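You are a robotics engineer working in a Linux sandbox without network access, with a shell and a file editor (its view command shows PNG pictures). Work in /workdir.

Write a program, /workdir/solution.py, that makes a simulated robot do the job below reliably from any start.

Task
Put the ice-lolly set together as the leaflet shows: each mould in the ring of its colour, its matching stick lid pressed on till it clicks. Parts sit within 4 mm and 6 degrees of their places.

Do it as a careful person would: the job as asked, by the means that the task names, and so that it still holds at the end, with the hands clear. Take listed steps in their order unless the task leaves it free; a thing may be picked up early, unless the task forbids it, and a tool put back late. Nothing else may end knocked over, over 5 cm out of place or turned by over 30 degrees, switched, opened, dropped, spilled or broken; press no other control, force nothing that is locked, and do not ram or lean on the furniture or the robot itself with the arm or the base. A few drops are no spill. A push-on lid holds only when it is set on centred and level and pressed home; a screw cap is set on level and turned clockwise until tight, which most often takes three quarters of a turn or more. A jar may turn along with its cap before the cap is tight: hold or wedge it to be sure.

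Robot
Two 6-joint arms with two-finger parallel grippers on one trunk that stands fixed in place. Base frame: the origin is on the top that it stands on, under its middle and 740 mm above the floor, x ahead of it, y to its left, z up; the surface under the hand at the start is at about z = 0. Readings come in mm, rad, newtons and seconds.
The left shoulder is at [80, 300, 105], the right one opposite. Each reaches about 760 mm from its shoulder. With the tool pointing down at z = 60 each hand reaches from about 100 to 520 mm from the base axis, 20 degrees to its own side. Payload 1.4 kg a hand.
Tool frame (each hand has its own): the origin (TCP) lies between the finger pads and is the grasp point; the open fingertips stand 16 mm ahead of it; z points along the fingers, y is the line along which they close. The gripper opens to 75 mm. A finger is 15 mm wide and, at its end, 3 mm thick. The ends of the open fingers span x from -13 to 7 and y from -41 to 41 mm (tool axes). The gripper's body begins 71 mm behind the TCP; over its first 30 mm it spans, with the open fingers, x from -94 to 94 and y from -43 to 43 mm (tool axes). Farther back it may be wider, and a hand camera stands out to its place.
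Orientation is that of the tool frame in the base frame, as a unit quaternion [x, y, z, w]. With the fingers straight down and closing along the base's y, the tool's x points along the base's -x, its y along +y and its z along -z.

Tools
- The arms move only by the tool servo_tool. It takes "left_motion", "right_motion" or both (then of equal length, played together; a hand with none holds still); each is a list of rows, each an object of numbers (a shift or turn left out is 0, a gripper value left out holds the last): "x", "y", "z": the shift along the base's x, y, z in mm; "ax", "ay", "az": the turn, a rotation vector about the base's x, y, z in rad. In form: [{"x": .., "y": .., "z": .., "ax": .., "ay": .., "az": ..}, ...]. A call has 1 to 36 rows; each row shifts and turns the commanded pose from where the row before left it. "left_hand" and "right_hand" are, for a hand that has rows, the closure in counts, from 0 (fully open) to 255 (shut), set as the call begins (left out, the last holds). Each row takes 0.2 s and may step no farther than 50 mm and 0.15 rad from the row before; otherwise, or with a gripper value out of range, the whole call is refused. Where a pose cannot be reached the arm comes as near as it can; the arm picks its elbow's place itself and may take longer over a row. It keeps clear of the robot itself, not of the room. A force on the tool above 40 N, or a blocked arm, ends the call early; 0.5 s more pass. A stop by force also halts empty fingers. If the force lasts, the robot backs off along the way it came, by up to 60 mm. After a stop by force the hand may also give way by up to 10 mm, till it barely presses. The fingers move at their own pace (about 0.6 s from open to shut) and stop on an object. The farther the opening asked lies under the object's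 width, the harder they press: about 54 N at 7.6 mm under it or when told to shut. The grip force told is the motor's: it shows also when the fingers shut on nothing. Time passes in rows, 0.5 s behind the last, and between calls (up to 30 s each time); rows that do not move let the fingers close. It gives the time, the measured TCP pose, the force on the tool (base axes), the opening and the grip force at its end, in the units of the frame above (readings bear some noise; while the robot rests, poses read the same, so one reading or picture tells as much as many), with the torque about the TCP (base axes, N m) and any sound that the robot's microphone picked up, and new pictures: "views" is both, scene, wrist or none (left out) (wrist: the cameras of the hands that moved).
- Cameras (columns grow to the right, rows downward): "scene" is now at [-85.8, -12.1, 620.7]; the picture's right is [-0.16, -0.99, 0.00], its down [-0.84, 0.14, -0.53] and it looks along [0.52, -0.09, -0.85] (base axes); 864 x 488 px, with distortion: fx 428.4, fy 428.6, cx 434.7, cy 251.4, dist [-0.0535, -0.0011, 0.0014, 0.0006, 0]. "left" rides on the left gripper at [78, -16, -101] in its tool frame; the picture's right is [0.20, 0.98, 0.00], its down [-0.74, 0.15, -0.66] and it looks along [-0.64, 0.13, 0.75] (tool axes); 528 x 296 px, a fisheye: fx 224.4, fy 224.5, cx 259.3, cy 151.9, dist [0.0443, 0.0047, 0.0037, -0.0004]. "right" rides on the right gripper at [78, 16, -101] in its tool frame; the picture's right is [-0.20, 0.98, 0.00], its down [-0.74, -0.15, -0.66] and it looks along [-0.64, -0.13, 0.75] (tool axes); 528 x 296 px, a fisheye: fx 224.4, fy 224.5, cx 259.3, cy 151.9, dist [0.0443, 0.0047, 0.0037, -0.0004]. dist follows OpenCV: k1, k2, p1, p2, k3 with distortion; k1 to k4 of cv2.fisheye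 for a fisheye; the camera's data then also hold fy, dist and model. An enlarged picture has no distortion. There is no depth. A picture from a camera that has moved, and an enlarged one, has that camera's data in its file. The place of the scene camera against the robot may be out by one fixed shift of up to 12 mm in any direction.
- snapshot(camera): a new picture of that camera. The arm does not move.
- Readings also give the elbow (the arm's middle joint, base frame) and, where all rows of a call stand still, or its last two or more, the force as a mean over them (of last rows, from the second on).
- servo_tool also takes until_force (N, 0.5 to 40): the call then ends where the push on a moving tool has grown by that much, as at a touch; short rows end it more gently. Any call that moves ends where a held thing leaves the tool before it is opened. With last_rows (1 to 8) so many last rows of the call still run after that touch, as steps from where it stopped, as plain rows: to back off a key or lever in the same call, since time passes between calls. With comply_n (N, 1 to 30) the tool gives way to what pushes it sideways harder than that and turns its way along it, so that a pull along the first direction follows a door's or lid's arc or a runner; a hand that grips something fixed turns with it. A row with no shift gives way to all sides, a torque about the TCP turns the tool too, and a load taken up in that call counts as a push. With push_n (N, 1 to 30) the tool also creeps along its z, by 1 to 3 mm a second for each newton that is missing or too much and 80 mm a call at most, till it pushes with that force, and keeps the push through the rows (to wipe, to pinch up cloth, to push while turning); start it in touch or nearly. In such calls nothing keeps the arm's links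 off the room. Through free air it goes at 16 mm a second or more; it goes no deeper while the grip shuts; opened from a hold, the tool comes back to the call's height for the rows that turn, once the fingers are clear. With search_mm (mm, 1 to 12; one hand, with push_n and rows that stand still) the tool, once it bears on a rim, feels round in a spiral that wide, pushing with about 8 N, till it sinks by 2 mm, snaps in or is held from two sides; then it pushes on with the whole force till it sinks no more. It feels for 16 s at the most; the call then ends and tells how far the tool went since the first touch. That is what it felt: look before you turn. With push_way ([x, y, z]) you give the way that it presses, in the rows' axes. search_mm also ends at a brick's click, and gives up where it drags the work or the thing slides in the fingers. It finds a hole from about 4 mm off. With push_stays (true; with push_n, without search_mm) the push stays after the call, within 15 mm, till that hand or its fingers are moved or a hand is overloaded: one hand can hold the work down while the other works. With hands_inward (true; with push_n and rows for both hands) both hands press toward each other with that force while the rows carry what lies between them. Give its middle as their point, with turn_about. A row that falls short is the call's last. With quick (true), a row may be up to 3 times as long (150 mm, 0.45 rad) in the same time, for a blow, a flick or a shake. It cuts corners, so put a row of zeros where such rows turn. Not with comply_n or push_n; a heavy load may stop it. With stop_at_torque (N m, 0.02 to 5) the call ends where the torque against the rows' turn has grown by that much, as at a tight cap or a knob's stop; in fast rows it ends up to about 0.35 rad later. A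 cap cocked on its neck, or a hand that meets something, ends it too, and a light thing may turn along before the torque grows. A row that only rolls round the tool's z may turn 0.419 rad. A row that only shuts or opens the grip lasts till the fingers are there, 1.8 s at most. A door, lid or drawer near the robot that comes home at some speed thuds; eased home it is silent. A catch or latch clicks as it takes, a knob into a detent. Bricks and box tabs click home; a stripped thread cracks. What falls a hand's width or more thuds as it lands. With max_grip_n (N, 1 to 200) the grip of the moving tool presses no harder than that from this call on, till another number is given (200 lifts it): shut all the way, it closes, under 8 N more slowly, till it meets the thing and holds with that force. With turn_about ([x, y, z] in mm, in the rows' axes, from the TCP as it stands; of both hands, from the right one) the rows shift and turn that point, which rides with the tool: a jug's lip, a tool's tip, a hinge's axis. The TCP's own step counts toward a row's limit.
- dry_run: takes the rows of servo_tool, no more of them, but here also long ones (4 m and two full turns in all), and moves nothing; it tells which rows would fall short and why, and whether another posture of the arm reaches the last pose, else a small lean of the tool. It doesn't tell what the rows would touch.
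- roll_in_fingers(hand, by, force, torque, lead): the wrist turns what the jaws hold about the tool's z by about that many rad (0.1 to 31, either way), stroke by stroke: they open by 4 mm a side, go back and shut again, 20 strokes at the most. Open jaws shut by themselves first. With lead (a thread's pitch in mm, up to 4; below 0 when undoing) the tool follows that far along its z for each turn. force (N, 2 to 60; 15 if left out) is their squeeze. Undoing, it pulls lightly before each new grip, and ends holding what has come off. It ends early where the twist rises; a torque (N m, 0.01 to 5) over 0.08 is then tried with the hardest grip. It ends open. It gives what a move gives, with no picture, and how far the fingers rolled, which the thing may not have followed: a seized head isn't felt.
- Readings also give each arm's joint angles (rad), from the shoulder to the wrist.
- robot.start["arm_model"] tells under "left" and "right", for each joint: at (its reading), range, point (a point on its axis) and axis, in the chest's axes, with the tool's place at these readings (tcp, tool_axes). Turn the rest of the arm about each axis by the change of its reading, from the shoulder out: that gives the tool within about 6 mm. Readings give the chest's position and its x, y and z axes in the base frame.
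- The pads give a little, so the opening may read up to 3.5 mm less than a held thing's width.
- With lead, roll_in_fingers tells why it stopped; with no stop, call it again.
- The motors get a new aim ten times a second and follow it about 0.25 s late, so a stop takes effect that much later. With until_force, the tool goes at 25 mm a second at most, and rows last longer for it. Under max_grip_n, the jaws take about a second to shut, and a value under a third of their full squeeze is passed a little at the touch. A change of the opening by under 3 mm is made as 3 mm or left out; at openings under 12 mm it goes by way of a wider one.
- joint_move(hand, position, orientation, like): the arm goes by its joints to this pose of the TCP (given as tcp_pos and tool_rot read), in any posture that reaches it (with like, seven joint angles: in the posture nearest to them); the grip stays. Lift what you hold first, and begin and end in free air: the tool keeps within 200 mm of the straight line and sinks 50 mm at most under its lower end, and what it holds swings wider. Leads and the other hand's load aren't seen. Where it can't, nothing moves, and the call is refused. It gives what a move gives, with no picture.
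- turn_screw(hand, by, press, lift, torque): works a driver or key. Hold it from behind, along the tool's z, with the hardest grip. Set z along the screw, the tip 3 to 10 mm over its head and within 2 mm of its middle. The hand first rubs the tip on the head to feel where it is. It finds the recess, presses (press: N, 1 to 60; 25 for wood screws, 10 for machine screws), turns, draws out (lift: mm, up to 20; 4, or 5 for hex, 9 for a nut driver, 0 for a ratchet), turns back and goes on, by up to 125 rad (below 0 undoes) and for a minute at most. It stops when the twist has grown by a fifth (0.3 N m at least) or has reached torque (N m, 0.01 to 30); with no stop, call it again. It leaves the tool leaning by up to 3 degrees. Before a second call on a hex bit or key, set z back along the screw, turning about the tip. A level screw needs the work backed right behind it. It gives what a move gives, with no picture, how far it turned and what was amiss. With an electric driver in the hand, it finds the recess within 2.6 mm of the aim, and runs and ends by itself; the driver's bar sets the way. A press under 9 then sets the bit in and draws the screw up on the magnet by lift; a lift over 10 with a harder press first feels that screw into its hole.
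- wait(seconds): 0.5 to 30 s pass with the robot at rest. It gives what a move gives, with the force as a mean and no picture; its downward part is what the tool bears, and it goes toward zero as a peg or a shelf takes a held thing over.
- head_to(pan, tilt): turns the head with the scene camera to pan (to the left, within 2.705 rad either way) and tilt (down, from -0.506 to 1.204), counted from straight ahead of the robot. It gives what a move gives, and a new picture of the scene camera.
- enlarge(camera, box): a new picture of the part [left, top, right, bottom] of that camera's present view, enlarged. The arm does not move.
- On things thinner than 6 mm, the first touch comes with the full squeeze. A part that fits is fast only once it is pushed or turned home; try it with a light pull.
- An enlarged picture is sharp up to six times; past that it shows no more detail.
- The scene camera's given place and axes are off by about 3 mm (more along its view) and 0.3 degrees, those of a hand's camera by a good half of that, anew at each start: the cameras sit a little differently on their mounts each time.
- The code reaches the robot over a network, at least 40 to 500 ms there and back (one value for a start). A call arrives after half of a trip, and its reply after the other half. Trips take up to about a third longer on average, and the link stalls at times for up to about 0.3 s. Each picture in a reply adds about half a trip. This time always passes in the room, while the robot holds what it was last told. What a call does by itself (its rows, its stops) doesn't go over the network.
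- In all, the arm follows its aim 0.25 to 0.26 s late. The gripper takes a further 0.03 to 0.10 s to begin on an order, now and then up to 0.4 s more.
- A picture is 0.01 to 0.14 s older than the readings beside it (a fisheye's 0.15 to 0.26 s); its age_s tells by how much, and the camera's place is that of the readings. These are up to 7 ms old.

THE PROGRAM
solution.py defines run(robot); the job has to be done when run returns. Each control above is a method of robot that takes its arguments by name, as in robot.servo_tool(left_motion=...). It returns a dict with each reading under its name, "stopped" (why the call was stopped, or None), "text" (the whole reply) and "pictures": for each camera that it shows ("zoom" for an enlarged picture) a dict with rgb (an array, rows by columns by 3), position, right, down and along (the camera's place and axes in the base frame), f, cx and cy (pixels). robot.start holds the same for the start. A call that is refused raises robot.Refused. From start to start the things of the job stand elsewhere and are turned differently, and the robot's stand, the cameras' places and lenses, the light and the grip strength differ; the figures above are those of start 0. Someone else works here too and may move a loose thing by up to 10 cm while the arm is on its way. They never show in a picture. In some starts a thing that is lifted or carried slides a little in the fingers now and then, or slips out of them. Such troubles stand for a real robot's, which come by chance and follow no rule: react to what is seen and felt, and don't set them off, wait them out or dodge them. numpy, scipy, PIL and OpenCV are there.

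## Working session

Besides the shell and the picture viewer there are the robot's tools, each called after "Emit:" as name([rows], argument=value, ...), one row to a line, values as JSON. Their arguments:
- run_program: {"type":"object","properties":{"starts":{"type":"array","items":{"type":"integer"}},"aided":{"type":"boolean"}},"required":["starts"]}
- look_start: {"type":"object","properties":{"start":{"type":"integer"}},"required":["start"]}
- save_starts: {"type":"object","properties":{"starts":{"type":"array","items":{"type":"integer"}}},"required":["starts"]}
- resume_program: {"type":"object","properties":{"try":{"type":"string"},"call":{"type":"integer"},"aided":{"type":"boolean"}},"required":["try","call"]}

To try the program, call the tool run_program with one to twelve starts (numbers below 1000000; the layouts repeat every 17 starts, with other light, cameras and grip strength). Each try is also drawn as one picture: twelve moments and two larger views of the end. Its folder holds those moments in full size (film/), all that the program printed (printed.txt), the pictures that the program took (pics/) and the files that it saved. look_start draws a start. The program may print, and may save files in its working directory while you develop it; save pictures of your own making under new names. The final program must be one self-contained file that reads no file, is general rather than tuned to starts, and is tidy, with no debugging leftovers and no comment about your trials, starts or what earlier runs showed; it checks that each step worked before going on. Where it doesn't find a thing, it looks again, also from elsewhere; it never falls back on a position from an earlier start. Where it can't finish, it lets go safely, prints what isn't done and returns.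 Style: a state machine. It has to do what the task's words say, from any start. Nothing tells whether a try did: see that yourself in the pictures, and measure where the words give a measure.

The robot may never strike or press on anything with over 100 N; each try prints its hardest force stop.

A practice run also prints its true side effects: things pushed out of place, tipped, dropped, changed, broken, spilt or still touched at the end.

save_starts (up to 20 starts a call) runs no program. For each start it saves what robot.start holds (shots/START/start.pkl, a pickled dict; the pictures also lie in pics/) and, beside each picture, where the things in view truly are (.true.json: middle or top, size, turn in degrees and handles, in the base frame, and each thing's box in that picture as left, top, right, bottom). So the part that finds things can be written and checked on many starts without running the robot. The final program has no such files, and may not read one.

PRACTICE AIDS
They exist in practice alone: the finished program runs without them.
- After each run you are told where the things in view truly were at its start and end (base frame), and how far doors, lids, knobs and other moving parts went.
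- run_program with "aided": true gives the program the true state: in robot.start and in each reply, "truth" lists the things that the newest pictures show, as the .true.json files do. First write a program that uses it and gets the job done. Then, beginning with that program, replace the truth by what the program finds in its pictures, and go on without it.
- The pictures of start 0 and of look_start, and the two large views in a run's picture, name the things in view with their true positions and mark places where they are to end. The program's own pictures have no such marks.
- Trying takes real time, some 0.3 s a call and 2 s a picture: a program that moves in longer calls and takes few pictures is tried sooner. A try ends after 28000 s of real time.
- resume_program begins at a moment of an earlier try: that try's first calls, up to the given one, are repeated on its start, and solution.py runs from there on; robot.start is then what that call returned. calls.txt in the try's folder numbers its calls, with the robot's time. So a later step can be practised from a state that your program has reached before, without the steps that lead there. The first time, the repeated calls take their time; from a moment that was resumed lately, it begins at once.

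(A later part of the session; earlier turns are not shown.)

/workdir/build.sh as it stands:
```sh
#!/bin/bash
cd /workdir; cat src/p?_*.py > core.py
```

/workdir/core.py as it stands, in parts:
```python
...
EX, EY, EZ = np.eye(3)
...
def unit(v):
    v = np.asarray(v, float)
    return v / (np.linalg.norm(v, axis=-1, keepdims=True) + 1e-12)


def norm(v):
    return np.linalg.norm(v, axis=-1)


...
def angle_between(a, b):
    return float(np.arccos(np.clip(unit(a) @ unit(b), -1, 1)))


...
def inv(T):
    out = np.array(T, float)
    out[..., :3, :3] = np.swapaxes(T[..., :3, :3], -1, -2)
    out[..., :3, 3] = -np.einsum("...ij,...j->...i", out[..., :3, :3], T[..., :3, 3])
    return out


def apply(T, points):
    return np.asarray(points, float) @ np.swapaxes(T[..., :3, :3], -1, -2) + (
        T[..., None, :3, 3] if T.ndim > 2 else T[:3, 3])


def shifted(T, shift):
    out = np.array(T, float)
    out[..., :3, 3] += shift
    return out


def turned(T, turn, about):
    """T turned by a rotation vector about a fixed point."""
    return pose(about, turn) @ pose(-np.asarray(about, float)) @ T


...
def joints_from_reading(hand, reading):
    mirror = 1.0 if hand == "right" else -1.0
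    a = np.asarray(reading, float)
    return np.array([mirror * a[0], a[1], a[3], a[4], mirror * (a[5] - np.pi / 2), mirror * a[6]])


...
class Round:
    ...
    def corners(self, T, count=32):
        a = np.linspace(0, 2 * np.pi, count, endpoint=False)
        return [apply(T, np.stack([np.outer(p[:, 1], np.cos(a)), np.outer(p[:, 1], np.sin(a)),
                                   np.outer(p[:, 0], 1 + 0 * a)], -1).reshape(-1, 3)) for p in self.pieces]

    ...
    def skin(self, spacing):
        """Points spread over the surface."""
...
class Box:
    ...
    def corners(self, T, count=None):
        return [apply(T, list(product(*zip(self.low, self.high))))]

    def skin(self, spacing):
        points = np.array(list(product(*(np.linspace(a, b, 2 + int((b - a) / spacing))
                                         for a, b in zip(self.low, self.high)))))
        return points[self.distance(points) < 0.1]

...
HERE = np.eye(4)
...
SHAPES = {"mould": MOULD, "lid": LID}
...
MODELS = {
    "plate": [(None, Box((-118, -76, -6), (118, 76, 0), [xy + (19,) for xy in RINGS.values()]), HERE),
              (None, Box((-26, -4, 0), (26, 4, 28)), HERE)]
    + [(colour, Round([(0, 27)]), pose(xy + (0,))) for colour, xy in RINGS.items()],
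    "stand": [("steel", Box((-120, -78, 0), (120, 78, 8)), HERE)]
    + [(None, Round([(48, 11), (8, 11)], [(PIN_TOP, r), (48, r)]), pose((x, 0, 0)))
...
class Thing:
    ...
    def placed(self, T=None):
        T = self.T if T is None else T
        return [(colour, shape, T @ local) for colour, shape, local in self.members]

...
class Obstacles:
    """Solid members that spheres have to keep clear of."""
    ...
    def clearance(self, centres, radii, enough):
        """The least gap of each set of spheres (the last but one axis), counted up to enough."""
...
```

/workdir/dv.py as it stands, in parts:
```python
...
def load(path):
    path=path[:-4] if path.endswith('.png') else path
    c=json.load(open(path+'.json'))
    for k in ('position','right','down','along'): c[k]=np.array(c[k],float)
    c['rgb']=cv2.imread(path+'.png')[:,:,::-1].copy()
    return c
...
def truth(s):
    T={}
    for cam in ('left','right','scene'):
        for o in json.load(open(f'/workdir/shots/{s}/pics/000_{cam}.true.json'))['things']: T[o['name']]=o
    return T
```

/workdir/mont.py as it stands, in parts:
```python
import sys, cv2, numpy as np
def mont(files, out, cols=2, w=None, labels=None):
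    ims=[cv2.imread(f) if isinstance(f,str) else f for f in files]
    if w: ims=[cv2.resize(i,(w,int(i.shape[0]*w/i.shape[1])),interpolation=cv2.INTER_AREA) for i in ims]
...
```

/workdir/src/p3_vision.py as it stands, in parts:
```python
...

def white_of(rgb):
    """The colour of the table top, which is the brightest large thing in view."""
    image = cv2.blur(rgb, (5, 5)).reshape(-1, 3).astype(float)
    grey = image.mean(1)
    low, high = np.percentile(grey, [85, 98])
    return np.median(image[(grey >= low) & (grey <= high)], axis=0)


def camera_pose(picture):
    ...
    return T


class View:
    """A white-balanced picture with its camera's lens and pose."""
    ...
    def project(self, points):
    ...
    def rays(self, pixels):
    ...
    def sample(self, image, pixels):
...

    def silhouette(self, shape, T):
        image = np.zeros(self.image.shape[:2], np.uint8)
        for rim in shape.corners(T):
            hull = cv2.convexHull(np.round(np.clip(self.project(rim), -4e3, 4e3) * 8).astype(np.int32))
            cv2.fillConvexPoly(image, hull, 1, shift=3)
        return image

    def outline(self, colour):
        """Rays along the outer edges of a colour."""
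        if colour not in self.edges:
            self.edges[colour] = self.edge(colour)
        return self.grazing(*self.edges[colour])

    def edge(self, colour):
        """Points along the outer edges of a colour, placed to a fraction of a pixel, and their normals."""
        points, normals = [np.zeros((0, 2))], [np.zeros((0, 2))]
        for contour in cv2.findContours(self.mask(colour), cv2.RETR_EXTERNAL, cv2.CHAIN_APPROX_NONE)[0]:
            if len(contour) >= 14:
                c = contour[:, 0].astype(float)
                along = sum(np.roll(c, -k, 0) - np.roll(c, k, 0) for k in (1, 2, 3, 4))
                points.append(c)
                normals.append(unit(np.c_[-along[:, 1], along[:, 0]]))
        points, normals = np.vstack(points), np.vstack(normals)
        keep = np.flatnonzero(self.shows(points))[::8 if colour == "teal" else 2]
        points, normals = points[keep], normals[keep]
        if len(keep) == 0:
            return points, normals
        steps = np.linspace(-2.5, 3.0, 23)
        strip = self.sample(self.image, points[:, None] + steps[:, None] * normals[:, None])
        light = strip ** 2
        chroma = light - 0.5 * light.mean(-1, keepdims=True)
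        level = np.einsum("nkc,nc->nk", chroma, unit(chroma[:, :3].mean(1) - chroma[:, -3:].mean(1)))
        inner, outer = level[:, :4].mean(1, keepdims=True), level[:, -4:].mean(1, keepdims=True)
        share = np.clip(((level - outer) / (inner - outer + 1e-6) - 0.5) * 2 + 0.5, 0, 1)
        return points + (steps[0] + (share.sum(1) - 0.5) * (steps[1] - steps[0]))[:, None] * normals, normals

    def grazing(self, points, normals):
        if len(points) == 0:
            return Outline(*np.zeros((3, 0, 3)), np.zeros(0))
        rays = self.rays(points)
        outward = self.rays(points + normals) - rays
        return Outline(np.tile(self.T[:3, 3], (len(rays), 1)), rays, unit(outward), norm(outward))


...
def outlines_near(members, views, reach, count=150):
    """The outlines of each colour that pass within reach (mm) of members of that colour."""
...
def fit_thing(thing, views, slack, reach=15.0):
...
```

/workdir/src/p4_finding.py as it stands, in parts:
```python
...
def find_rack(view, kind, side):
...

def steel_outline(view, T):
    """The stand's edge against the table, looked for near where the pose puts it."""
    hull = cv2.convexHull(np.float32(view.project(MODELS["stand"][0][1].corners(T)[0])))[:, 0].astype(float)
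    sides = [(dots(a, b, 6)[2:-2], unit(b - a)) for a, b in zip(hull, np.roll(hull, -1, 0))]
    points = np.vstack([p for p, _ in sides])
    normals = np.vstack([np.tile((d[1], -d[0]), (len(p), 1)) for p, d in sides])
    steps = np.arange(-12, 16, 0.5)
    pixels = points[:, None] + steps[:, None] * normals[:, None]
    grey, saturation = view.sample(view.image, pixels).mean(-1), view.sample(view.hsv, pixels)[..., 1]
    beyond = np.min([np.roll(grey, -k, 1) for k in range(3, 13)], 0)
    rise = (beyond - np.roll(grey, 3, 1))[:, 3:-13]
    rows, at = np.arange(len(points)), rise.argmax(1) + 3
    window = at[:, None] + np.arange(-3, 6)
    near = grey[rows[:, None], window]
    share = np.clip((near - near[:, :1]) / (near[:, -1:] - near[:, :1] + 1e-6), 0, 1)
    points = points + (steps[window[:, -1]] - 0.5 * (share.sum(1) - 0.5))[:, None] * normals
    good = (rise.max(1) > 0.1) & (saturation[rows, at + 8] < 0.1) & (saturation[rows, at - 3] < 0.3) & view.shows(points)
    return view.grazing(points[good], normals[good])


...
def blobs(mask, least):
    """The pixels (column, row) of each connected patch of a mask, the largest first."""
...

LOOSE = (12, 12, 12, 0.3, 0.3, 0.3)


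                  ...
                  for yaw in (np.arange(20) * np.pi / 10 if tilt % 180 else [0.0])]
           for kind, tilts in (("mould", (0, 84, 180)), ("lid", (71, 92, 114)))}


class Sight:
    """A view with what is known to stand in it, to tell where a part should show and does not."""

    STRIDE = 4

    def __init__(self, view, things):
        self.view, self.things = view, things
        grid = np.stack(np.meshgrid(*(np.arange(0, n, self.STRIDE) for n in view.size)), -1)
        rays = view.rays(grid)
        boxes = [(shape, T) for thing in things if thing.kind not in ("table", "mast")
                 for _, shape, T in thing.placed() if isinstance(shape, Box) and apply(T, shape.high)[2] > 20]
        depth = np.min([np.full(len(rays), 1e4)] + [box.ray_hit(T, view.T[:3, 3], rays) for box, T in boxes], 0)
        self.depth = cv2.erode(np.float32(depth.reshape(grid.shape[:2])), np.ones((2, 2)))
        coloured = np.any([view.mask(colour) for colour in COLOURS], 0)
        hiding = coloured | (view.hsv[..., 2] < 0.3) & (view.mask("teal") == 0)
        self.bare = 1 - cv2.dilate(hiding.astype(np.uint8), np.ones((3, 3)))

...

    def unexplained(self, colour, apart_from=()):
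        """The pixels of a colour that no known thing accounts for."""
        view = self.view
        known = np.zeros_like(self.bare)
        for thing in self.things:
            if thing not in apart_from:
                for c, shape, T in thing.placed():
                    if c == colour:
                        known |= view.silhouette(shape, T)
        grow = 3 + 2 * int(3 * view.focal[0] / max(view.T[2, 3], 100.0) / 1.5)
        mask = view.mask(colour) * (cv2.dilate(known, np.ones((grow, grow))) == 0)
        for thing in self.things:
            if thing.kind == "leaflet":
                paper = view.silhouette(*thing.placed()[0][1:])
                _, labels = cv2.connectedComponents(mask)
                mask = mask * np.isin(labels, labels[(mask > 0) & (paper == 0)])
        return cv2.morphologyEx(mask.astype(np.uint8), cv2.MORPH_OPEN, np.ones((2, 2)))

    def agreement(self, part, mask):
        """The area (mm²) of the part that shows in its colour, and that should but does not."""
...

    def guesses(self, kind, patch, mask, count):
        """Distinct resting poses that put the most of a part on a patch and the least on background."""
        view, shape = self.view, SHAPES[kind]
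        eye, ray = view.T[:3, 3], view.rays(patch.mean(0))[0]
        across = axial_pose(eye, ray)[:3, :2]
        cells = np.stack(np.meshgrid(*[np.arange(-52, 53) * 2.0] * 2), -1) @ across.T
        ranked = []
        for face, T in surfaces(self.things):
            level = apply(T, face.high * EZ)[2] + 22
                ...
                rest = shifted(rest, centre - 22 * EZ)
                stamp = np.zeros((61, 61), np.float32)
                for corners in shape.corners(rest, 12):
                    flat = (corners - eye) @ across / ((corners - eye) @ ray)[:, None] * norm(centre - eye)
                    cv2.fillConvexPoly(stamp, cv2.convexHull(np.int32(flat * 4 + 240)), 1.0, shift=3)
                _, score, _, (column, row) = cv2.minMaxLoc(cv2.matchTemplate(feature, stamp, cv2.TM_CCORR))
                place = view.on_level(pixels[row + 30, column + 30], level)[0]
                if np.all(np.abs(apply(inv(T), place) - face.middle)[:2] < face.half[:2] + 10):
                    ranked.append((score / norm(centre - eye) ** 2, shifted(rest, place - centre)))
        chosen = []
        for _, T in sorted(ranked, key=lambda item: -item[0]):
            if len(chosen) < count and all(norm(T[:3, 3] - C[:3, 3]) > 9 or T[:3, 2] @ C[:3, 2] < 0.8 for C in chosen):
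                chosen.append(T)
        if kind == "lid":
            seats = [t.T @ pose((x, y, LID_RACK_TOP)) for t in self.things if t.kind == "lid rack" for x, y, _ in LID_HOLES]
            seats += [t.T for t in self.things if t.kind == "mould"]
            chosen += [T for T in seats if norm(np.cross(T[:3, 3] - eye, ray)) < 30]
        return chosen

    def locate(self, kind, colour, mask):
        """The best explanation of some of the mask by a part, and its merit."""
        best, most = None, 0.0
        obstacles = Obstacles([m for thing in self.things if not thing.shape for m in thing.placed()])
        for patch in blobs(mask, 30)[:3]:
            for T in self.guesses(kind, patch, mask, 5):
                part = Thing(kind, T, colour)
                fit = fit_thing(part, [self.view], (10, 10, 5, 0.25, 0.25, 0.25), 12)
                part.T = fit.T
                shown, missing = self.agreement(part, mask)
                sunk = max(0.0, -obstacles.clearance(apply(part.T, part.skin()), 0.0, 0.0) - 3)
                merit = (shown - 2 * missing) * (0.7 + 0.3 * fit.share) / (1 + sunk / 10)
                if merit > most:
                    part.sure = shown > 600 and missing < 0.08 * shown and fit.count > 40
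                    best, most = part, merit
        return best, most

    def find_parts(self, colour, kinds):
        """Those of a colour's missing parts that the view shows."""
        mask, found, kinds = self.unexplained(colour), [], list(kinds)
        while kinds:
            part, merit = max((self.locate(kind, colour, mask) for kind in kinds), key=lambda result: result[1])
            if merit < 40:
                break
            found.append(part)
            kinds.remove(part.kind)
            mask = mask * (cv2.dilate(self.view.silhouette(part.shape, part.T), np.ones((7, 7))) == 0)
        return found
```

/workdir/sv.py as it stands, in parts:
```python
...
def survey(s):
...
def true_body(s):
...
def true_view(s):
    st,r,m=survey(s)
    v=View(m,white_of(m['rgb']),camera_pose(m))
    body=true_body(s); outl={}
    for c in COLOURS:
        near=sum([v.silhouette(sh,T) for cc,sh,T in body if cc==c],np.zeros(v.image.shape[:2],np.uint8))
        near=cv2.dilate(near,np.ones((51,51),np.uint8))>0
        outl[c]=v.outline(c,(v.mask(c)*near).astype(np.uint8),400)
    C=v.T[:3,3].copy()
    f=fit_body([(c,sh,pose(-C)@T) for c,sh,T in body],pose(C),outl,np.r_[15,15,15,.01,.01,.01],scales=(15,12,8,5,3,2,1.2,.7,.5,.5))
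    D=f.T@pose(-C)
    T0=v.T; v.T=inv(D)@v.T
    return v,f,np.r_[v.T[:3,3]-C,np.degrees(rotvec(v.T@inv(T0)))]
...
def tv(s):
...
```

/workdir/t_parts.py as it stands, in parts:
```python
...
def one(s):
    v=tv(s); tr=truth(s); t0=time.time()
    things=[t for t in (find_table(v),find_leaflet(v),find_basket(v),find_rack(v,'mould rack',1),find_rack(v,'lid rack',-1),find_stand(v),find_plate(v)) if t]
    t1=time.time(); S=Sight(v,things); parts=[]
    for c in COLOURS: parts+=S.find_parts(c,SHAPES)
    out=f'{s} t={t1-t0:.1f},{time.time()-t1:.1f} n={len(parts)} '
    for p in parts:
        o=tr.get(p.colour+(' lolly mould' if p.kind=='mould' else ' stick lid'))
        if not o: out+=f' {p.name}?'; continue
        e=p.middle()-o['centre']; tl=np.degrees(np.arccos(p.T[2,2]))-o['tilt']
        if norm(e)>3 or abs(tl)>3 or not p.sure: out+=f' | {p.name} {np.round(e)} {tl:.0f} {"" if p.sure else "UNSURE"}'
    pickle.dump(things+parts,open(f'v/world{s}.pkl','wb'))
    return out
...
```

```bash
cd /workdir && python3 - <<'EOF'
p='/workdir/src/p3_vision.py'
s=open(p).read()
a=s.index('        steps = np.linspace(-2.5, 3.0, 23)'); b=s.index('    def grazing(')
s=s[:a]+'''        steps = np.arange(-3.5, 4.01, 0.25)
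        strip = self.sample(self.image, points[:, None] + steps[:, None] * normals[:, None])
        chroma = strip - 0.7 * strip.mean(-1, keepdims=True)
        level = np.einsum("nkc,nc->nk", chroma, unit(chroma[:, 2:7].mean(1) - chroma[:, -7:-2].mean(1)))
        fall = level[:, :-4] - level[:, 4:]
        weight = np.maximum(fall - 0.5 * fall.max(1, keepdims=True), 0) + 1e-9
        return points + (weight @ steps[2:-2] / weight.sum(1) + EDGE_SHADE)[:, None] * normals, normals

'''+s[b:]
s=s.replace('''def white_of(''','''# Shading makes a coloured edge look this many pixels too far in.
EDGE_SHADE = 0.25


def white_of(''',1).replace('''0.13)}


# Shading''','''0.13)}

# Shading''')
open(p,'w').write(s)
p='/workdir/src/p4_finding.py'
s=open(p).read()
s=s.replace('''def steel_outline(''','''def levelling(view, racks):
    """The small move of the camera that puts the racks' feet on the table top."""
    feet = np.array([fit_thing(rack, [view], (10, 10, 15, 0.003, 0.003, 0.05), 10).T[:3, 3] for rack in racks])
    middle = feet.mean(0)
    across = feet[:, 1] - middle[1]
    slope = across @ feet[:, 2] / (across @ across + 200.0 ** 2)
    return shifted(turned(HERE, -slope * EX, middle), -middle[2] * EZ)


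def steel_outline(''')
s=s.replace('''(("mould", (0, 84, 180)), ("lid", (71, 92, 114)))''','''(("mould", (0, 86.3, 180)), ("lid", (71, 112.4)))''')
s=s.replace('''LOOSE = (12, 12, 12, 0.3, 0.3, 0.3)
''','''AT_REST = (12, 12, 0.7, 0.012, 0.012, 0.3)
LEANING = (8, 8, 3, 0.25, 0.25, 0.25)
''')
a=s.index('    def locate('); b=s.index('    def find_parts(')
s=s[:a]+'''    def merit(self, part, fit, mask):
        shown, missing = self.agreement(part, mask)
        sunk = max(0.0, -self.furniture.clearance(apply(part.T, part.skin()), 0.0, 0.0) - 2)
        part.sure = shown > 500 and missing < 0.08 * shown and fit.share > 0.6
        return (shown - 2 * missing) * (0.3 + 0.7 * fit.share) / (1 + sunk / 10)

    def locate(self, kind, colour, mask):
        """The best explanation of some of the mask by a part, at rest or leaning on something, and its merit."""
        results = [(None, 0.0)]
        for patch in blobs(mask, 30)[:3]:
            for T in self.guesses(kind, patch, mask, 6):
                for slack, weight in ((AT_REST, 1.0), (LEANING, 0.85)):
                    part = Thing(kind, T, colour)
                    fit = fit_thing(part, [self.view], slack, 12)
                    T = part.T = fit.T
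                    results.append((part, weight * self.merit(part, fit, mask)))
                    if fit.share > 0.85 or results[-1][1] < 0.2 * max(merit for _, merit in results):
                        break
        return max(results, key=lambda result: result[1])

'''+s[b:]
s=s.replace('''        coloured = np.any(''','''        self.furniture = Obstacles([member for thing in things if not thing.shape for member in thing.placed()])
        coloured = np.any(''')
open(p,'w').write(s)
p='/workdir/t_parts.py'
s=open(p).read()
s=s.replace('''v=tv(s); tr=truth(s); t0=time.time()
''','''st,r,m=survey(s); v=View(m,white_of(m['rgb']),camera_pose(m)); tr=truth(s); t0=time.time()
    v.T=levelling(v,[find_rack(v,'mould rack',1),find_rack(v,'lid rack',-1)])@v.T
    D=pickle.load(open('cams.pkl','rb'))[s]@inv(v.T)
''').replace("e=p.middle()-o['centre']","e=apply(D,p.middle())-o['centre']").replace("n={len(parts)} '","n={len(parts)} dz={np.round(apply(D,[[370,250,0],[370,-350,0],[550,0,0]])[:,2],1)}'").replace('things+parts,','(v.T,things+parts),').replace("norm(e)>3","norm(e)>3.5")
open(p,'w').write(s)
EOF
./build.sh; python3 - <<'EOF'
from sv import *
cams={}
for s in range(17):
    v,f,d=true_view(s); cams[s]=v.T
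pickle.dump(cams,open('cams.pkl','wb'))
EOF
export OMP_NUM_THREADS=1 OPENBLAS_NUM_THREADS=1; python3 t_parts.py
```

```text
0 t=1.9,13.2 n=12 dz=[-1.3 -1.6 -1.3] | yellow lid [ 17. -10.  -8.] -42 UNSURE | orange mould [10.  2. -9.] 1  | red mould [ 6.  3. -9.] 2  | purple mould [ 10.   4. -10.] 0  | blue mould [ 9.  5. -9.] 2  | green mould [10.  4. -9.] 1 
1 t=1.8,11.9 n=12 dz=[-0.6 -1.5 -0.9] | yellow lid [ 1. -1. -1.] 1 UNSURE | orange mould [ 9.  2. -9.] 0  | red mould [ 7.  4. -9.] 0  | purple mould [ 9.  4. -9.] 0  | purple lid [-8.  7.  6.] 0 UNSURE | blue mould [ 9.  4. -9.] 1  | green mould [ 6.  2. -9.] 1  | green lid [-1. -0. -1.] -1 UNSURE
2 t=1.7,10.0 n=12 dz=[-0.3 -1.5 -0.6] | yellow mould [ 5.  4. -8.] 2  | yellow lid [ 2. -2. -2.] 0  | orange mould [ 8.  2. -8.] 1  | orange lid [ 1. -1. -1.] -0 UNSURE | red mould [ 5.  3. -8.] 2  | red lid [ 1. -1. -1.] 0 UNSURE | purple mould [ 8.  4. -9.] 0  | purple lid [ 2. -2. -2.] -0  | blue mould [ 7.  2. -9.] 0  | green mould [ 8.  3. -8.] 1 
3 t=1.8,11.7 n=12 dz=[-0.9 -0.8 -1. ] | yellow mould [ 4.  6. -9.] 2  | orange mould [ 8.  3. -9.] 1  | red mould [ 4.  3. -9.] 1  | purple mould [ 8.  4. -9.] 2  | blue mould [ 6.  4. -9.] 0  | blue lid [ 0. -1. -1.] 1 UNSURE | green mould [ 8.  5. -9.] 2 
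4 t=1.7,13.1 n=12 dz=[-0.3 -1.1 -1.3] | yellow mould [ 7.  3. -9.] 0  | yellow lid [ 1. -1. -1.] -0 UNSURE | orange mould [ 9.  0. -9.] 0  | red mould [ 5.  2. -8.] 2  | red lid [ 3. -3. -2.] 0  | purple mould [10.  2. -9.] 1  | blue mould [ 8.  3. -9.] 2  | green mould [ 8.  3. -9.] 0 
5 t=1.8,11.9 n=12 dz=[-0.7 -1.4 -1.4] | yellow mould [ 5.  2. -9.] 2  | yellow lid [ 3. -2. -2.] 0  | orange mould [ 5.  0. -6.] 11  | orange lid [ 1. -0. -1.] 0 UNSURE | purple mould [ 9.  2. -9.] 0  | blue mould [ 9.  2. -9.] 1  | green mould [ 9.  4. -9.] 0 
6 t=1.8,13.1 n=12 dz=[-2.3 -0.2 -1. ] | orange mould [ 10.   3. -10.] 2  | red mould [  6.   7. -10.] 3  | red lid [1. 0. 1.] 0 UNSURE | purple mould [ 10.   6. -11.] 0  | purple lid [ 1. -0.  1.] 1 UNSURE | blue mould [  8.   5. -10.] 0  | green mould [ 11.   6. -10.] 1 
7 t=1.8,11.5 n=12 dz=[-1.8 -0.9 -0.6] | yellow mould [  6.   7. -10.] 3  | yellow lid [ 14. -11.  -7.] -41  | red mould [  6.   5. -10.] 2  | purple mould [ 10.   5. -10.] 0  | purple lid [ 0. -1.  2.] 11 UNSURE | blue mould [  8.   5. -10.] 0  | green mould [10.  7. -9.] 1 
8 t=1.7,10.9 n=12 dz=[-1.8 -0.5 -1.9] | yellow mould [  8.   8. -10.] 0  | orange mould [  9.   3. -10.] 1  | red mould [ 6.  6. -9.] 2  | purple mould [ 3.  2. -3.] 1  | green mould [ 10.   8. -11.] 0 
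9 t=1.7,10.7 n=12 dz=[-1.6 -2.1 -1.6] | yellow mould [  5.   4. -10.] 2  | yellow lid [-5.  5.  5.] 0 UNSURE | orange mould [ 10.  -0. -10.] 1  | red mould [  6.   0. -10.] 1  | red lid [ 3. -3. -2.] 0  | purple mould [ 11.   2. -10.] 1  | purple lid [ 0. -3.  0.] 10 UNSURE | blue mould [  8.   1. -10.] 0  | blue lid [ 3. -2. -2.] 0  | green mould [ 10.   3. -10.] 1  | green lid [ 3. -3. -2.] 0 
10 t=1.9,13.2 n=12 dz=[-2.  -1.9 -0.7] | yellow mould [  6.   4. -11.] 3  | orange mould [10.  1. -9.] 1  | red mould [ 3.  1. -4.] 1  | purple mould [ 10.   4. -10.] 0  | purple lid [ 1.  0. -1.] 1 UNSURE | green mould [ 8.  4. -8.] 2 
11 t=1.8,11.4 n=12 dz=[-1.2 -0.4 -1.2] | yellow mould [ 4.  4. -9.] 2  | red mould [ 4.  3. -9.] 1  | purple mould [ 9.  2. -9.] 1  | blue mould [ 6.  3. -9.] 0  | blue lid [ 1.  0. -1.] 1 UNSURE | green mould [ 8.  4. -9.] 2 
12 t=1.7,9.4 n=12 dz=[-1.4 -1.4 -1.4] | yellow mould [ 5.  5. -9.] 2  | orange lid [ 1. -0. -1.] -0 UNSURE | red mould [ 6.  3. -9.] 2  | purple lid [ 2. -2. -2.] 0  | blue mould [  8.   3. -10.] 0  | green mould [  9.   6. -10.] 0 
13 t=1.8,11.2 n=12 dz=[-1.2 -1.2 -1.5] | yellow mould [ 5.  6. -8.] 2  | orange mould [ 2.  0. -2.] 0 UNSURE | orange lid [ 0. -1. -1.] -13  | red mould [ 5.  5. -9.] 2  | purple mould [ 10.   6. -10.] 1  | blue mould [ 2.  1. -4.] 4  | blue lid [ 1. -0. -1.] 1 UNSURE | green mould [ 10.   8. -10.] 0 
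14 t=1.8,10.4 n=12 dz=[-1.3 -1.1 -1.5] | blue mould [ 8.  4. -9.] 1  | green mould [ 8.  5. -9.] 2 
15 t=1.7,12.2 n=12 dz=[-2.2 -2.1 -0.9] | yellow mould [  6.   8. -11.] 2  | orange mould [ 7. -2. -7.] 15  | orange lid [ 3. -1. -2.] 0  | red mould [ 2.  2. -3.] 2  | red lid [ 1.  1. -1.] 1 UNSURE | purple mould [ 10.   7. -10.] 0  | purple lid [ 3. -2. -2.] 0  | blue mould [ 10.   5. -10.] 1  | blue lid [ 1.  0. -1.] 1 UNSURE | green mould [ 10.   7. -10.] 0 
16 t=1.8,11.9 n=12 dz=[-1.5 -2.  -2.1] | yellow lid [ 3. -1. -2.] 0  | orange mould [  9.   3. -10.] 1  | orange lid [ 2. -1. -2.] 1 UNSURE | red mould [ 4.  4. -9.] 2  | red lid [ 16. -11.  -9.] -41 UNSURE | purple lid [ 15. -13.  -9.] -42  | blue mould [ 7.  4. -9.] 0  | green mould [10.  5. -9.] 2 Traceback (most recent call last):
  File "<stdin>", line 4, in <module>
  File "/workdir/sv.py", line 28, in true_view
    outl[c]=v.outline(c,(v.mask(c)*near).astype(np.uint8),400)
            ~~~~~~~~~^^^^^^^^^^^^^^^^^^^^^^^^^^^^^^^^^^^^^^^^^
TypeError: View.outline() takes 2 positional arguments but 4 were given
```

```bash
cd /workdir && python3 - <<'EOF'
p='/workdir/src/p3_vision.py'
s=open(p).read()
a=s.index('    def silhouette('); b=s.index('    def outline(')
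s=s[:a]+'''    def silhouette(self, members):
        """A mask of the members' silhouette, cut to its bounds, and the pixel of its first corner."""
        hulls = [np.clip(self.project(corners), -3e3, 6e3) for _, shape, T in members for corners in shape.corners(T, 24)]
        low, high = (np.clip(f(np.vstack(hulls), 0) + d, 0, self.size).astype(int) for f, d in ((np.min, -1), (np.max, 2)))
        image = np.zeros(np.maximum(high - low, 1)[::-1], np.uint8)
        for hull in hulls if np.all(high > low) else ():
            cv2.fillConvexPoly(image, cv2.convexHull(np.round((hull - low) * 8).astype(np.int32)), 1, shift=3)
        return image, low

    def covered(self, members, grow=0):
        """A mask of the whole picture that marks the members and some pixels round them."""
        image = np.zeros(self.image.shape[:2], np.uint8)
        if members:
            patch, low = self.silhouette(members)
            rows, columns = np.nonzero(patch)
            image[rows + low[1], columns + low[0]] = 1
        return cv2.dilate(image, np.ones((2 * grow + 1,) * 2, np.uint8))

'''+s[b:]
open(p,'w').write(s)
p='/workdir/src/p4_finding.py'
s=open(p).read()
a=s.index('    def unexplained('); b=s.index('    def guesses(')
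s=s[:a]+'''    def unexplained(self, colour, slack=3.0):
        """The pixels of a colour that lie farther than slack (mm) from all known things."""
        view = self.view
        known = [member for thing in self.things for member in thing.placed() if member[0] == colour]
        mask = view.mask(colour) * (1 - view.covered(known, 1 + int(slack * view.focal[0] / view.T[2, 3] / 1.4)))
        paper = view.covered([member for thing in self.things if thing.kind == "leaflet" for member in thing.placed()])
        _, labels = cv2.connectedComponents(mask)
        off_paper = np.bincount(labels[(mask > 0) & (paper == 0)], minlength=labels.max() + 1) > 0
        return cv2.morphologyEx(off_paper[labels].astype(np.uint8), cv2.MORPH_OPEN, np.ones((2, 2)))

    def agreement(self, part, mask):
        """How many pixels of the part show in the mask, and how many should but do not."""
        view = self.view
        patch, low = view.silhouette(part.placed())
        pixels = np.argwhere(patch)[::3, ::-1] + low
        if len(pixels) == 0:
            return 0.0, 0.0
        points = view.T[:3, 3] + (norm(part.middle() - view.T[:3, 3]) + 5) * view.rays(pixels)
        return 3.0 * mask[pixels[:, 1], pixels[:, 0]].sum(), 3.0 * self.missing(points[None], pixels[None]).sum()

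    def sunk(self, part):
        return -self.furniture.clearance(apply(part.T, SKINS[part.kind]), 0.0, 0.0)

'''+s[b:]
s=s.replace('''            if len(chosen) < count and all(norm(T[:3, 3] - C[:3, 3]) > 9 or T[:3, 2] @ C[:3, 2] < 0.8 for C in chosen):
                chosen.append(T)''','''            if len(chosen) < count and not any(alike(T, C, 9, 0.6) for C in chosen) and self.sunk(Thing(kind, T)) < 3.6:
                chosen.append(T)''')
s=s.replace("score / norm(centre - eye) ** 2,","score / norm(centre - eye) ** 2 * (1 if rest[2, 2] < 0.99 else 1.1),")
a=s.index('    def merit('); b=s.index('    def find_parts(')
s=s[:a]+'''    def locate(self, kind, colour, mask):
        """The best explanation of some of the mask by a part, at rest or leaning on something, and its merit."""
        results = [(0.0, None, 0.0)]
        for patch in blobs(mask, 30)[:3]:
            for T in self.guesses(kind, patch, mask, 6):
                for slack, weight in ((AT_REST, 1.0), (LEANING, 0.85)):
                    part = Thing(kind, T, colour)
                    fit = fit_thing(part, [self.view], slack, 12)
                    T = part.T = fit.T
                    shown, missing = self.agreement(part, mask)
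                    merit = weight * (shown - 2 * missing) * (0.3 + 0.7 * fit.share) / max(1, self.sunk(part) - 1.5)
                    results.append((merit, part, shown))
                    if fit.share > 0.85 or merit < 0.2 * max(result[0] for result in results):
                        break
        merit, part, shown = max(results, key=lambda result: result[0])
        if part:
            rival = max(m for m, other, _ in results if other is None or not alike(other.T, part.T, 14, 0.35))
            area = shown * (norm(part.middle() - self.view.T[:3, 3]) / self.view.focal[0]) ** 2
            part.sure = area > 700 and merit > max(1.1 * rival, 0.55 * shown)
        return part, merit

'''+s[b:]
s=s.replace('''mask = mask * (cv2.dilate(self.view.silhouette(part.shape, part.T), np.ones((7, 7))) == 0)''','''mask = mask * (1 - self.view.covered(part.placed(), 3))''')
s=s.replace('''class Sight:''','''SKINS = {kind: shape.skin(9.0) for kind, shape in SHAPES.items()}


def alike(A, B, distance, angle):
    """Whether two poses of a round part are nearly the same."""
    return norm(A[:3, 3] - B[:3, 3]) < distance and angle_between(A[:3, 2], B[:3, 2]) < angle


class Sight:''').replace('''112.4)))}


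SKINS''','''112.4)))}
SKINS''')
s=s.replace("cv2.dilate(hiding.astype(np.uint8), np.ones((3, 3)))","cv2.dilate(hiding.astype(np.uint8), np.ones((5, 5)))")
s=s.replace('''    """The small move of the camera that puts the racks' feet on the table top."""''','''    """The small move of the camera that puts the racks on the table top; rounded edges make them look 1 mm lower."""''').replace("-middle[2] * EZ)","-(middle[2] + 1) * EZ)")
open(p,'w').write(s)
s=open('/workdir/sv.py').read()
a=s.index("    body=true_body(s); outl={}"); b=s.index("    C=v.T")
s=s[:a]+"    body=true_body(s); outl=outlines_near(body,[v],20,400)\n"+s[b:]
open('/workdir/sv.py','w').write(s)
EOF
./build.sh; python3 - <<'EOF'
from sv import *
cams={}
for s in range(17):
    v,f,d=true_view(s); cams[s]=v.T
pickle.dump(cams,open('cams.pkl','wb'))
EOF
export OMP_NUM_THREADS=1 OPENBLAS_NUM_THREADS=1; python3 t_parts.py
```

```text
0 t=1.8,8.6 n=12 dz=[-0.4 -0.5 -0.3] | yellow lid [ 0. -2. -0.] -1 UNSURE | orange mould [ 9.  2. -8.] 1  | red mould [ 5.  3. -8.] 2  | purple mould [ 8.  4. -9.] 0  | blue mould [ 8.  4. -8.] 2  | green mould [ 9.  3. -8.] 1 
1 t=1.8,7.5 n=12 dz=[-0.5 -1.1 -0.3] | yellow lid [ 0.  0. -1.] 1 UNSURE | orange mould [ 8.  2. -9.] 0  | red mould [ 7.  4. -9.] 0  | purple mould [ 9.  4. -9.] 0  | purple lid [-0.  1. -1.] -0 UNSURE | blue mould [ 9.  4. -8.] 1  | green mould [ 6.  2. -9.] 1 
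2 t=1.7,6.4 n=12 dz=[ 0.5 -0.5  0.4] | yellow mould [ 4.  4. -7.] 2  | orange mould [ 7.  2. -7.] 1  | red mould [ 4.  3. -8.] 2  | red lid [ 10. -10.  -7.] -41 UNSURE | purple mould [ 7.  3. -8.] 0  | purple lid [ 1. -1. -1.] -0 UNSURE | blue mould [ 6.  2. -8.] 0 
3 t=1.7,6.9 n=12 dz=[ 0.2  0.1 -0.1] | yellow mould [ 3.  5. -7.] 2  | orange mould [ 7.  2. -8.] 1  | red mould [ 3.  3. -8.] 1  | purple mould [ 7.  3. -8.] 2  | blue mould [ 5.  3. -8.] 0  | green mould [ 7.  5. -8.] 2 
4 t=1.8,8.3 n=12 dz=[ 0.5 -0.2 -0.5] | yellow mould [ 6.  3. -8.] 0  | yellow lid [-14.  10.   6.] 41 UNSURE | orange mould [ 8.  0. -8.] 0  | purple mould [ 9.  1. -9.] 1  | green mould [ 7.  3. -8.] 0 
5 t=1.8,7.6 n=12 dz=[-0.  -0.4 -0.6] | yellow mould [ 4.  2. -8.] 2  | orange mould [ 4.  0. -5.] 11  | orange lid [-0. -0.  0.] 0 UNSURE | purple mould [ 8.  2. -9.] 0  | blue mould [ 8.  1. -9.] 1 
6 t=1.8,8.0 n=12 dz=[-1.4  0.9  0.1] | orange mould [ 9.  3. -9.] 2  | red mould [  5.   7. -10.] 3  | purple mould [  9.   6. -10.] 0 
7 t=1.7,7.4 n=12 dz=[-0.8  0.1  0.5] | yellow mould [ 5.  6. -9.] 2  | yellow lid [ 13. -11.  -5.] -41 UNSURE | red mould [ 5.  4. -9.] 2  | purple mould [ 9.  5. -9.] 0  | blue mould [ 8.  4. -9.] 0 
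8 t=1.7,7.1 n=12 dz=[-0.9  0.3 -0.9] | yellow mould [ 8.  7. -9.] 0  | orange mould [ 8.  3. -9.] 1  | red mould [ 5.  5. -9.] 2  | green mould [  9.   8. -10.] 0 
9 t=1.7,6.9 n=12 dz=[-0.3 -1.  -0.4] | yellow lid [ 2. -1. -2.] 1 UNSURE | orange mould [ 9. -0. -9.] 1  | purple mould [10.  2. -9.] 1  | purple lid [ 1. -1. -1.] 1 UNSURE | blue mould [ 7.  1. -9.] 0  | green mould [ 8.  3. -9.] 1 
10 t=1.7,8.1 n=12 dz=[-1.  -0.9  0.3] | orange mould [ 9.  1. -8.] 1  | red mould [ 2.  1. -3.] 1  | purple mould [ 9.  4. -9.] 0  | green mould [ 7.  4. -8.] 2 
11 t=1.8,7.0 n=12 dz=[-0.   0.6 -0.1] | yellow mould [ 3.  3. -8.] 1  | red mould [ 4.  2. -8.] 1  | purple mould [ 8.  2. -8.] 1  | blue mould [ 6.  2. -8.] 0  | green mould [ 7.  4. -8.] 2 
12 t=1.6,5.8 n=12 dz=[-0.5 -0.4 -0.3] | red mould [ 5.  3. -8.] 2  | blue mould [ 7.  3. -9.] 0  | green mould [ 8.  5. -9.] 0 
13 t=1.6,6.7 n=12 dz=[-0.2 -0.2 -0.6] | yellow mould [ 5.  6. -8.] 2  | yellow lid [-0. -1. -0.] 1 UNSURE | orange lid [-1. -0. -0.] -13  | red mould [ 4.  5. -8.] 2  | purple mould [ 9.  6. -9.] 1  | blue mould [ 2.  1. -3.] 4  | green mould [ 9.  7. -9.] 0 
14 t=1.6,6.4 n=12 dz=[-0.4 -0.  -0.5] | green mould [ 7.  5. -8.] 2 
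15 t=1.6,7.1 n=12 dz=[-1.2 -1.3 -0.1] | yellow mould [  5.   7. -10.] 2  | orange mould [ 6. -3. -6.] 15 UNSURE | purple mould [ 9.  6. -9.] 0  | blue mould [ 9.  4. -9.] 1  | green mould [ 9.  6. -9.] 0 
16 t=1.7,7.2 n=12 dz=[-0.6 -1.1 -1.2] | red lid [ 1.  1. -1.] 1 UNSURE | purple lid [ 14. -13.  -8.] -42 UNSURE | blue mould [ 6.  4. -9.] 0  | green mould [ 8.  4. -8.] 2 
```

```bash
cd /workdir && sed -i 's/shape.skin(9.0) for kind, shape in SHAPES/shape.skin(4.0) for kind, shape in SHAPES/; s/self.sunk(Thing(kind, T)) < 3.6/self.sunk(Thing(kind, T)) < 3.2/' src/p4_finding.py && ./build.sh; export OMP_NUM_THREADS=1 OPENBLAS_NUM_THREADS=1; python3 t_parts.py
```

```text
0 t=1.9,9.1 n=12 dz=[-0.4 -0.5 -0.3] | yellow lid [ 0. -2.  0.] 3 UNSURE
1 t=1.9,7.8 n=12 dz=[-0.5 -1.1 -0.3] | yellow lid [ 0.  0. -1.] 1 UNSURE | purple lid [-0.  1. -1.] -0 UNSURE
2 t=1.9,6.6 n=12 dz=[ 0.5 -0.5  0.4] | red lid [ 10. -10.  -7.] -41 UNSURE | purple lid [ 1. -1. -1.] -0 UNSURE
3 t=1.8,7.3 n=12 dz=[ 0.2  0.1 -0.1]
4 t=1.8,8.4 n=12 dz=[ 0.5 -0.2 -0.5] | yellow lid [-14.  10.   6.] 41 UNSURE
5 t=1.8,7.8 n=12 dz=[-0.  -0.4 -0.6] | orange mould [ 4.  0. -5.] 11 UNSURE | orange lid [-0. -0.  0.] 0 UNSURE
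6 t=1.7,8.4 n=12 dz=[-1.4  0.9  0.1]
7 t=1.8,7.4 n=12 dz=[-0.8  0.1  0.5] | yellow lid [ 13. -11.  -5.] -41 UNSURE
8 t=1.8,7.1 n=12 dz=[-0.9  0.3 -0.9]
9 t=1.7,6.9 n=12 dz=[-0.3 -1.  -0.4] | yellow lid [-5.  6.  5.] 0 UNSURE | purple lid [ 1. -1. -1.] 1 UNSURE
10 t=1.7,8.2 n=12 dz=[-1.  -0.9  0.3] | red mould [ 2.  1. -3.] 1 
11 t=1.7,6.9 n=12 dz=[-0.   0.6 -0.1]
12 t=1.7,6.1 n=12 dz=[-0.5 -0.4 -0.3]
13 t=1.7,7.3 n=12 dz=[-0.2 -0.2 -0.6] | yellow lid [-0. -1. -0.] 1 UNSURE | orange lid [-1. -0. -0.] -13  | blue mould [ 2.  1. -3.] 4 
14 t=1.7,6.6 n=12 dz=[-0.4 -0.  -0.5]
15 t=1.6,7.3 n=12 dz=[-1.2 -1.3 -0.1] | orange mould [  9. -22.   2.] 14 UNSURE
16 t=1.8,7.4 n=12 dz=[-0.6 -1.1 -1.2] | red lid [ 1.  1. -1.] 1 UNSURE | purple lid [ 14. -13.  -8.] -42 UNSURE
```

```bash
cd /workdir && python3 - <<'EOF'
from sv import *
seen=set()
for s in range(17):
    st,r,m=survey(s)
    k=(tuple(np.round(st['left_tcp_pos'],-1)),tuple(np.round(st['right_tcp_pos'],-1)))
    print(s,k,joints_from_reading('right',st['right_joint angles']), st['head pan, tilt'])
print(r['text'])
EOF
sed -i 's/(("mould", (0, 86.3, 180)), ("lid", (71, 112.4)))/(("mould", (0, 73, 86.3, 180)), ("lid", (71, 112.4, 127)))/' src/p4_finding.py
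```

```text
0 ((np.float64(400.0), np.float64(300.0), np.float64(130.0)), (np.float64(230.0), np.float64(-500.0), np.float64(130.0))) [-0.75  0.08  1.72  1.35  0.01 -0.74] [-0.161, 1.012]
1 ((np.float64(400.0), np.float64(300.0), np.float64(120.0)), (np.float64(220.0), np.float64(-510.0), np.float64(130.0))) [-0.8   0.07  1.73  1.35  0.01 -0.79] [-0.312, 1.018]
2 ((np.float64(400.0), np.float64(300.0), np.float64(120.0)), (np.float64(220.0), np.float64(-510.0), np.float64(130.0))) [-0.78  0.08  1.72  1.35  0.01 -0.77] [-0.243, 1.004]
3 ((np.float64(400.0), np.float64(300.0), np.float64(130.0)), (np.float64(400.0), np.float64(-300.0), np.float64(130.0))) [ 0.    0.43  1.27  1.43 -0.    0.01] [0.152, 1.002]
4 ((np.float64(400.0), np.float64(300.0), np.float64(120.0)), (np.float64(180.0), np.float64(-530.0), np.float64(130.0))) [-0.93  0.04  1.76  1.35  0.01 -0.92] [-0.421, 0.948]
5 ((np.float64(400.0), np.float64(300.0), np.float64(130.0)), (np.float64(170.0), np.float64(-530.0), np.float64(130.0))) [-1.    0.03  1.77  1.35  0.01 -0.99] [-0.276, 0.969]
6 ((np.float64(400.0), np.float64(300.0), np.float64(130.0)), (np.float64(400.0), np.float64(-300.0), np.float64(130.0))) [ 0.    0.43  1.27  1.43 -0.01  0.01] [-0.061, 0.932]
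7 ((np.float64(400.0), np.float64(300.0), np.float64(120.0)), (np.float64(400.0), np.float64(-300.0), np.float64(130.0))) [ 0.    0.43  1.27  1.43 -0.01  0.01] [0.0, 0.841]
8 ((np.float64(400.0), np.float64(300.0), np.float64(110.0)), (np.float64(270.0), np.float64(-460.0), np.float64(130.0))) [-0.58  0.12  1.68  1.35  0.01 -0.57] [0.007, 1.026]
9 ((np.float64(400.0), np.float64(300.0), np.float64(130.0)), (np.float64(160.0), np.float64(-540.0), np.float64(130.0))) [-1.03  0.02  1.78  1.35  0.01 -1.02] [-0.354, 0.922]
10 ((np.float64(400.0), np.float64(300.0), np.float64(120.0)), (np.float64(220.0), np.float64(-510.0), np.float64(130.0))) [-0.81  0.07  1.73  1.35  0.01 -0.8 ] [-0.332, 0.981]
11 ((np.float64(400.0), np.float64(300.0), np.float64(130.0)), (np.float64(190.0), np.float64(-520.0), np.float64(130.0))) [-0.89  0.05  1.75  1.35  0.01 -0.88] [-0.192, 1.016]
12 ((np.float64(400.0), np.float64(300.0), np.float64(130.0)), (np.float64(400.0), np.float64(-300.0), np.float64(130.0))) [ 0.01  0.43  1.27  1.43 -0.01  0.01] [-0.182, 1.033]
13 ((np.float64(400.0), np.float64(300.0), np.float64(130.0)), (np.float64(400.0), np.float64(-300.0), np.float64(130.0))) [ 0.    0.43  1.27  1.43 -0.01  0.01] [-0.119, 0.976]
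14 ((np.float64(400.0), np.float64(300.0), np.float64(130.0)), (np.float64(240.0), np.float64(-490.0), np.float64(130.0))) [-0.72  0.09  1.71  1.35  0.01 -0.71] [-0.148, 0.976]
15 ((np.float64(400.0), np.float64(300.0), np.float64(130.0)), (np.float64(400.0), np.float64(-300.0), np.float64(130.0))) [ 0.    0.43  1.27  1.43 -0.01 -0.01] [-0.061, 0.967]
16 ((np.float64(400.0), np.float64(300.0), np.float64(130.0)), (np.float64(400.0), np.float64(-300.0), np.float64(130.0))) [ 0.    0.43  1.27  1.43 -0.01  0.01] [-0.105, 1.019]
time: 17.7
left_tcp_pos: [-162.0, 504.9, 197.5]
left_tool_rot: [0.926, -0.365, -0.091, -0.037]
left_ft_force: [0.9, -0.5, 0.3]
left_torque: [-0.01, -0.03, -0.01]
left_finger_gap: 74.9
left_finger_force: 0.0
left_joint angles: [-2.396, 0.143, 0.0, 1.363, 1.438, 1.567, -0.007]
left_elbow: [18.1, 339.0, 366.1]
right_tcp_pos: [-162.2, -501.2, 199.7]
right_tool_rot: [0.926, 0.366, -0.088, 0.034]
right_ft_force: [1.6, 3.4, 0.8]
right_torque: [-0.36, 0.03, 0.01]
right_finger_gap: 74.9
right_finger_force: 0.1
right_joint angles: [-2.403, 0.145, 0.0, 1.353, 1.456, 1.569, -0.016]
right_elbow: [17.0, -339.0, 366.2]
chest position: [-0.1, -0.0, 104.9]
chest axes: [[1.0, 0.0, 0.0], [0.0, 1.0, 0.0], [0.0, 0.0, 1.0]]
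head pan, tilt: [-0.12, 0.97]
```

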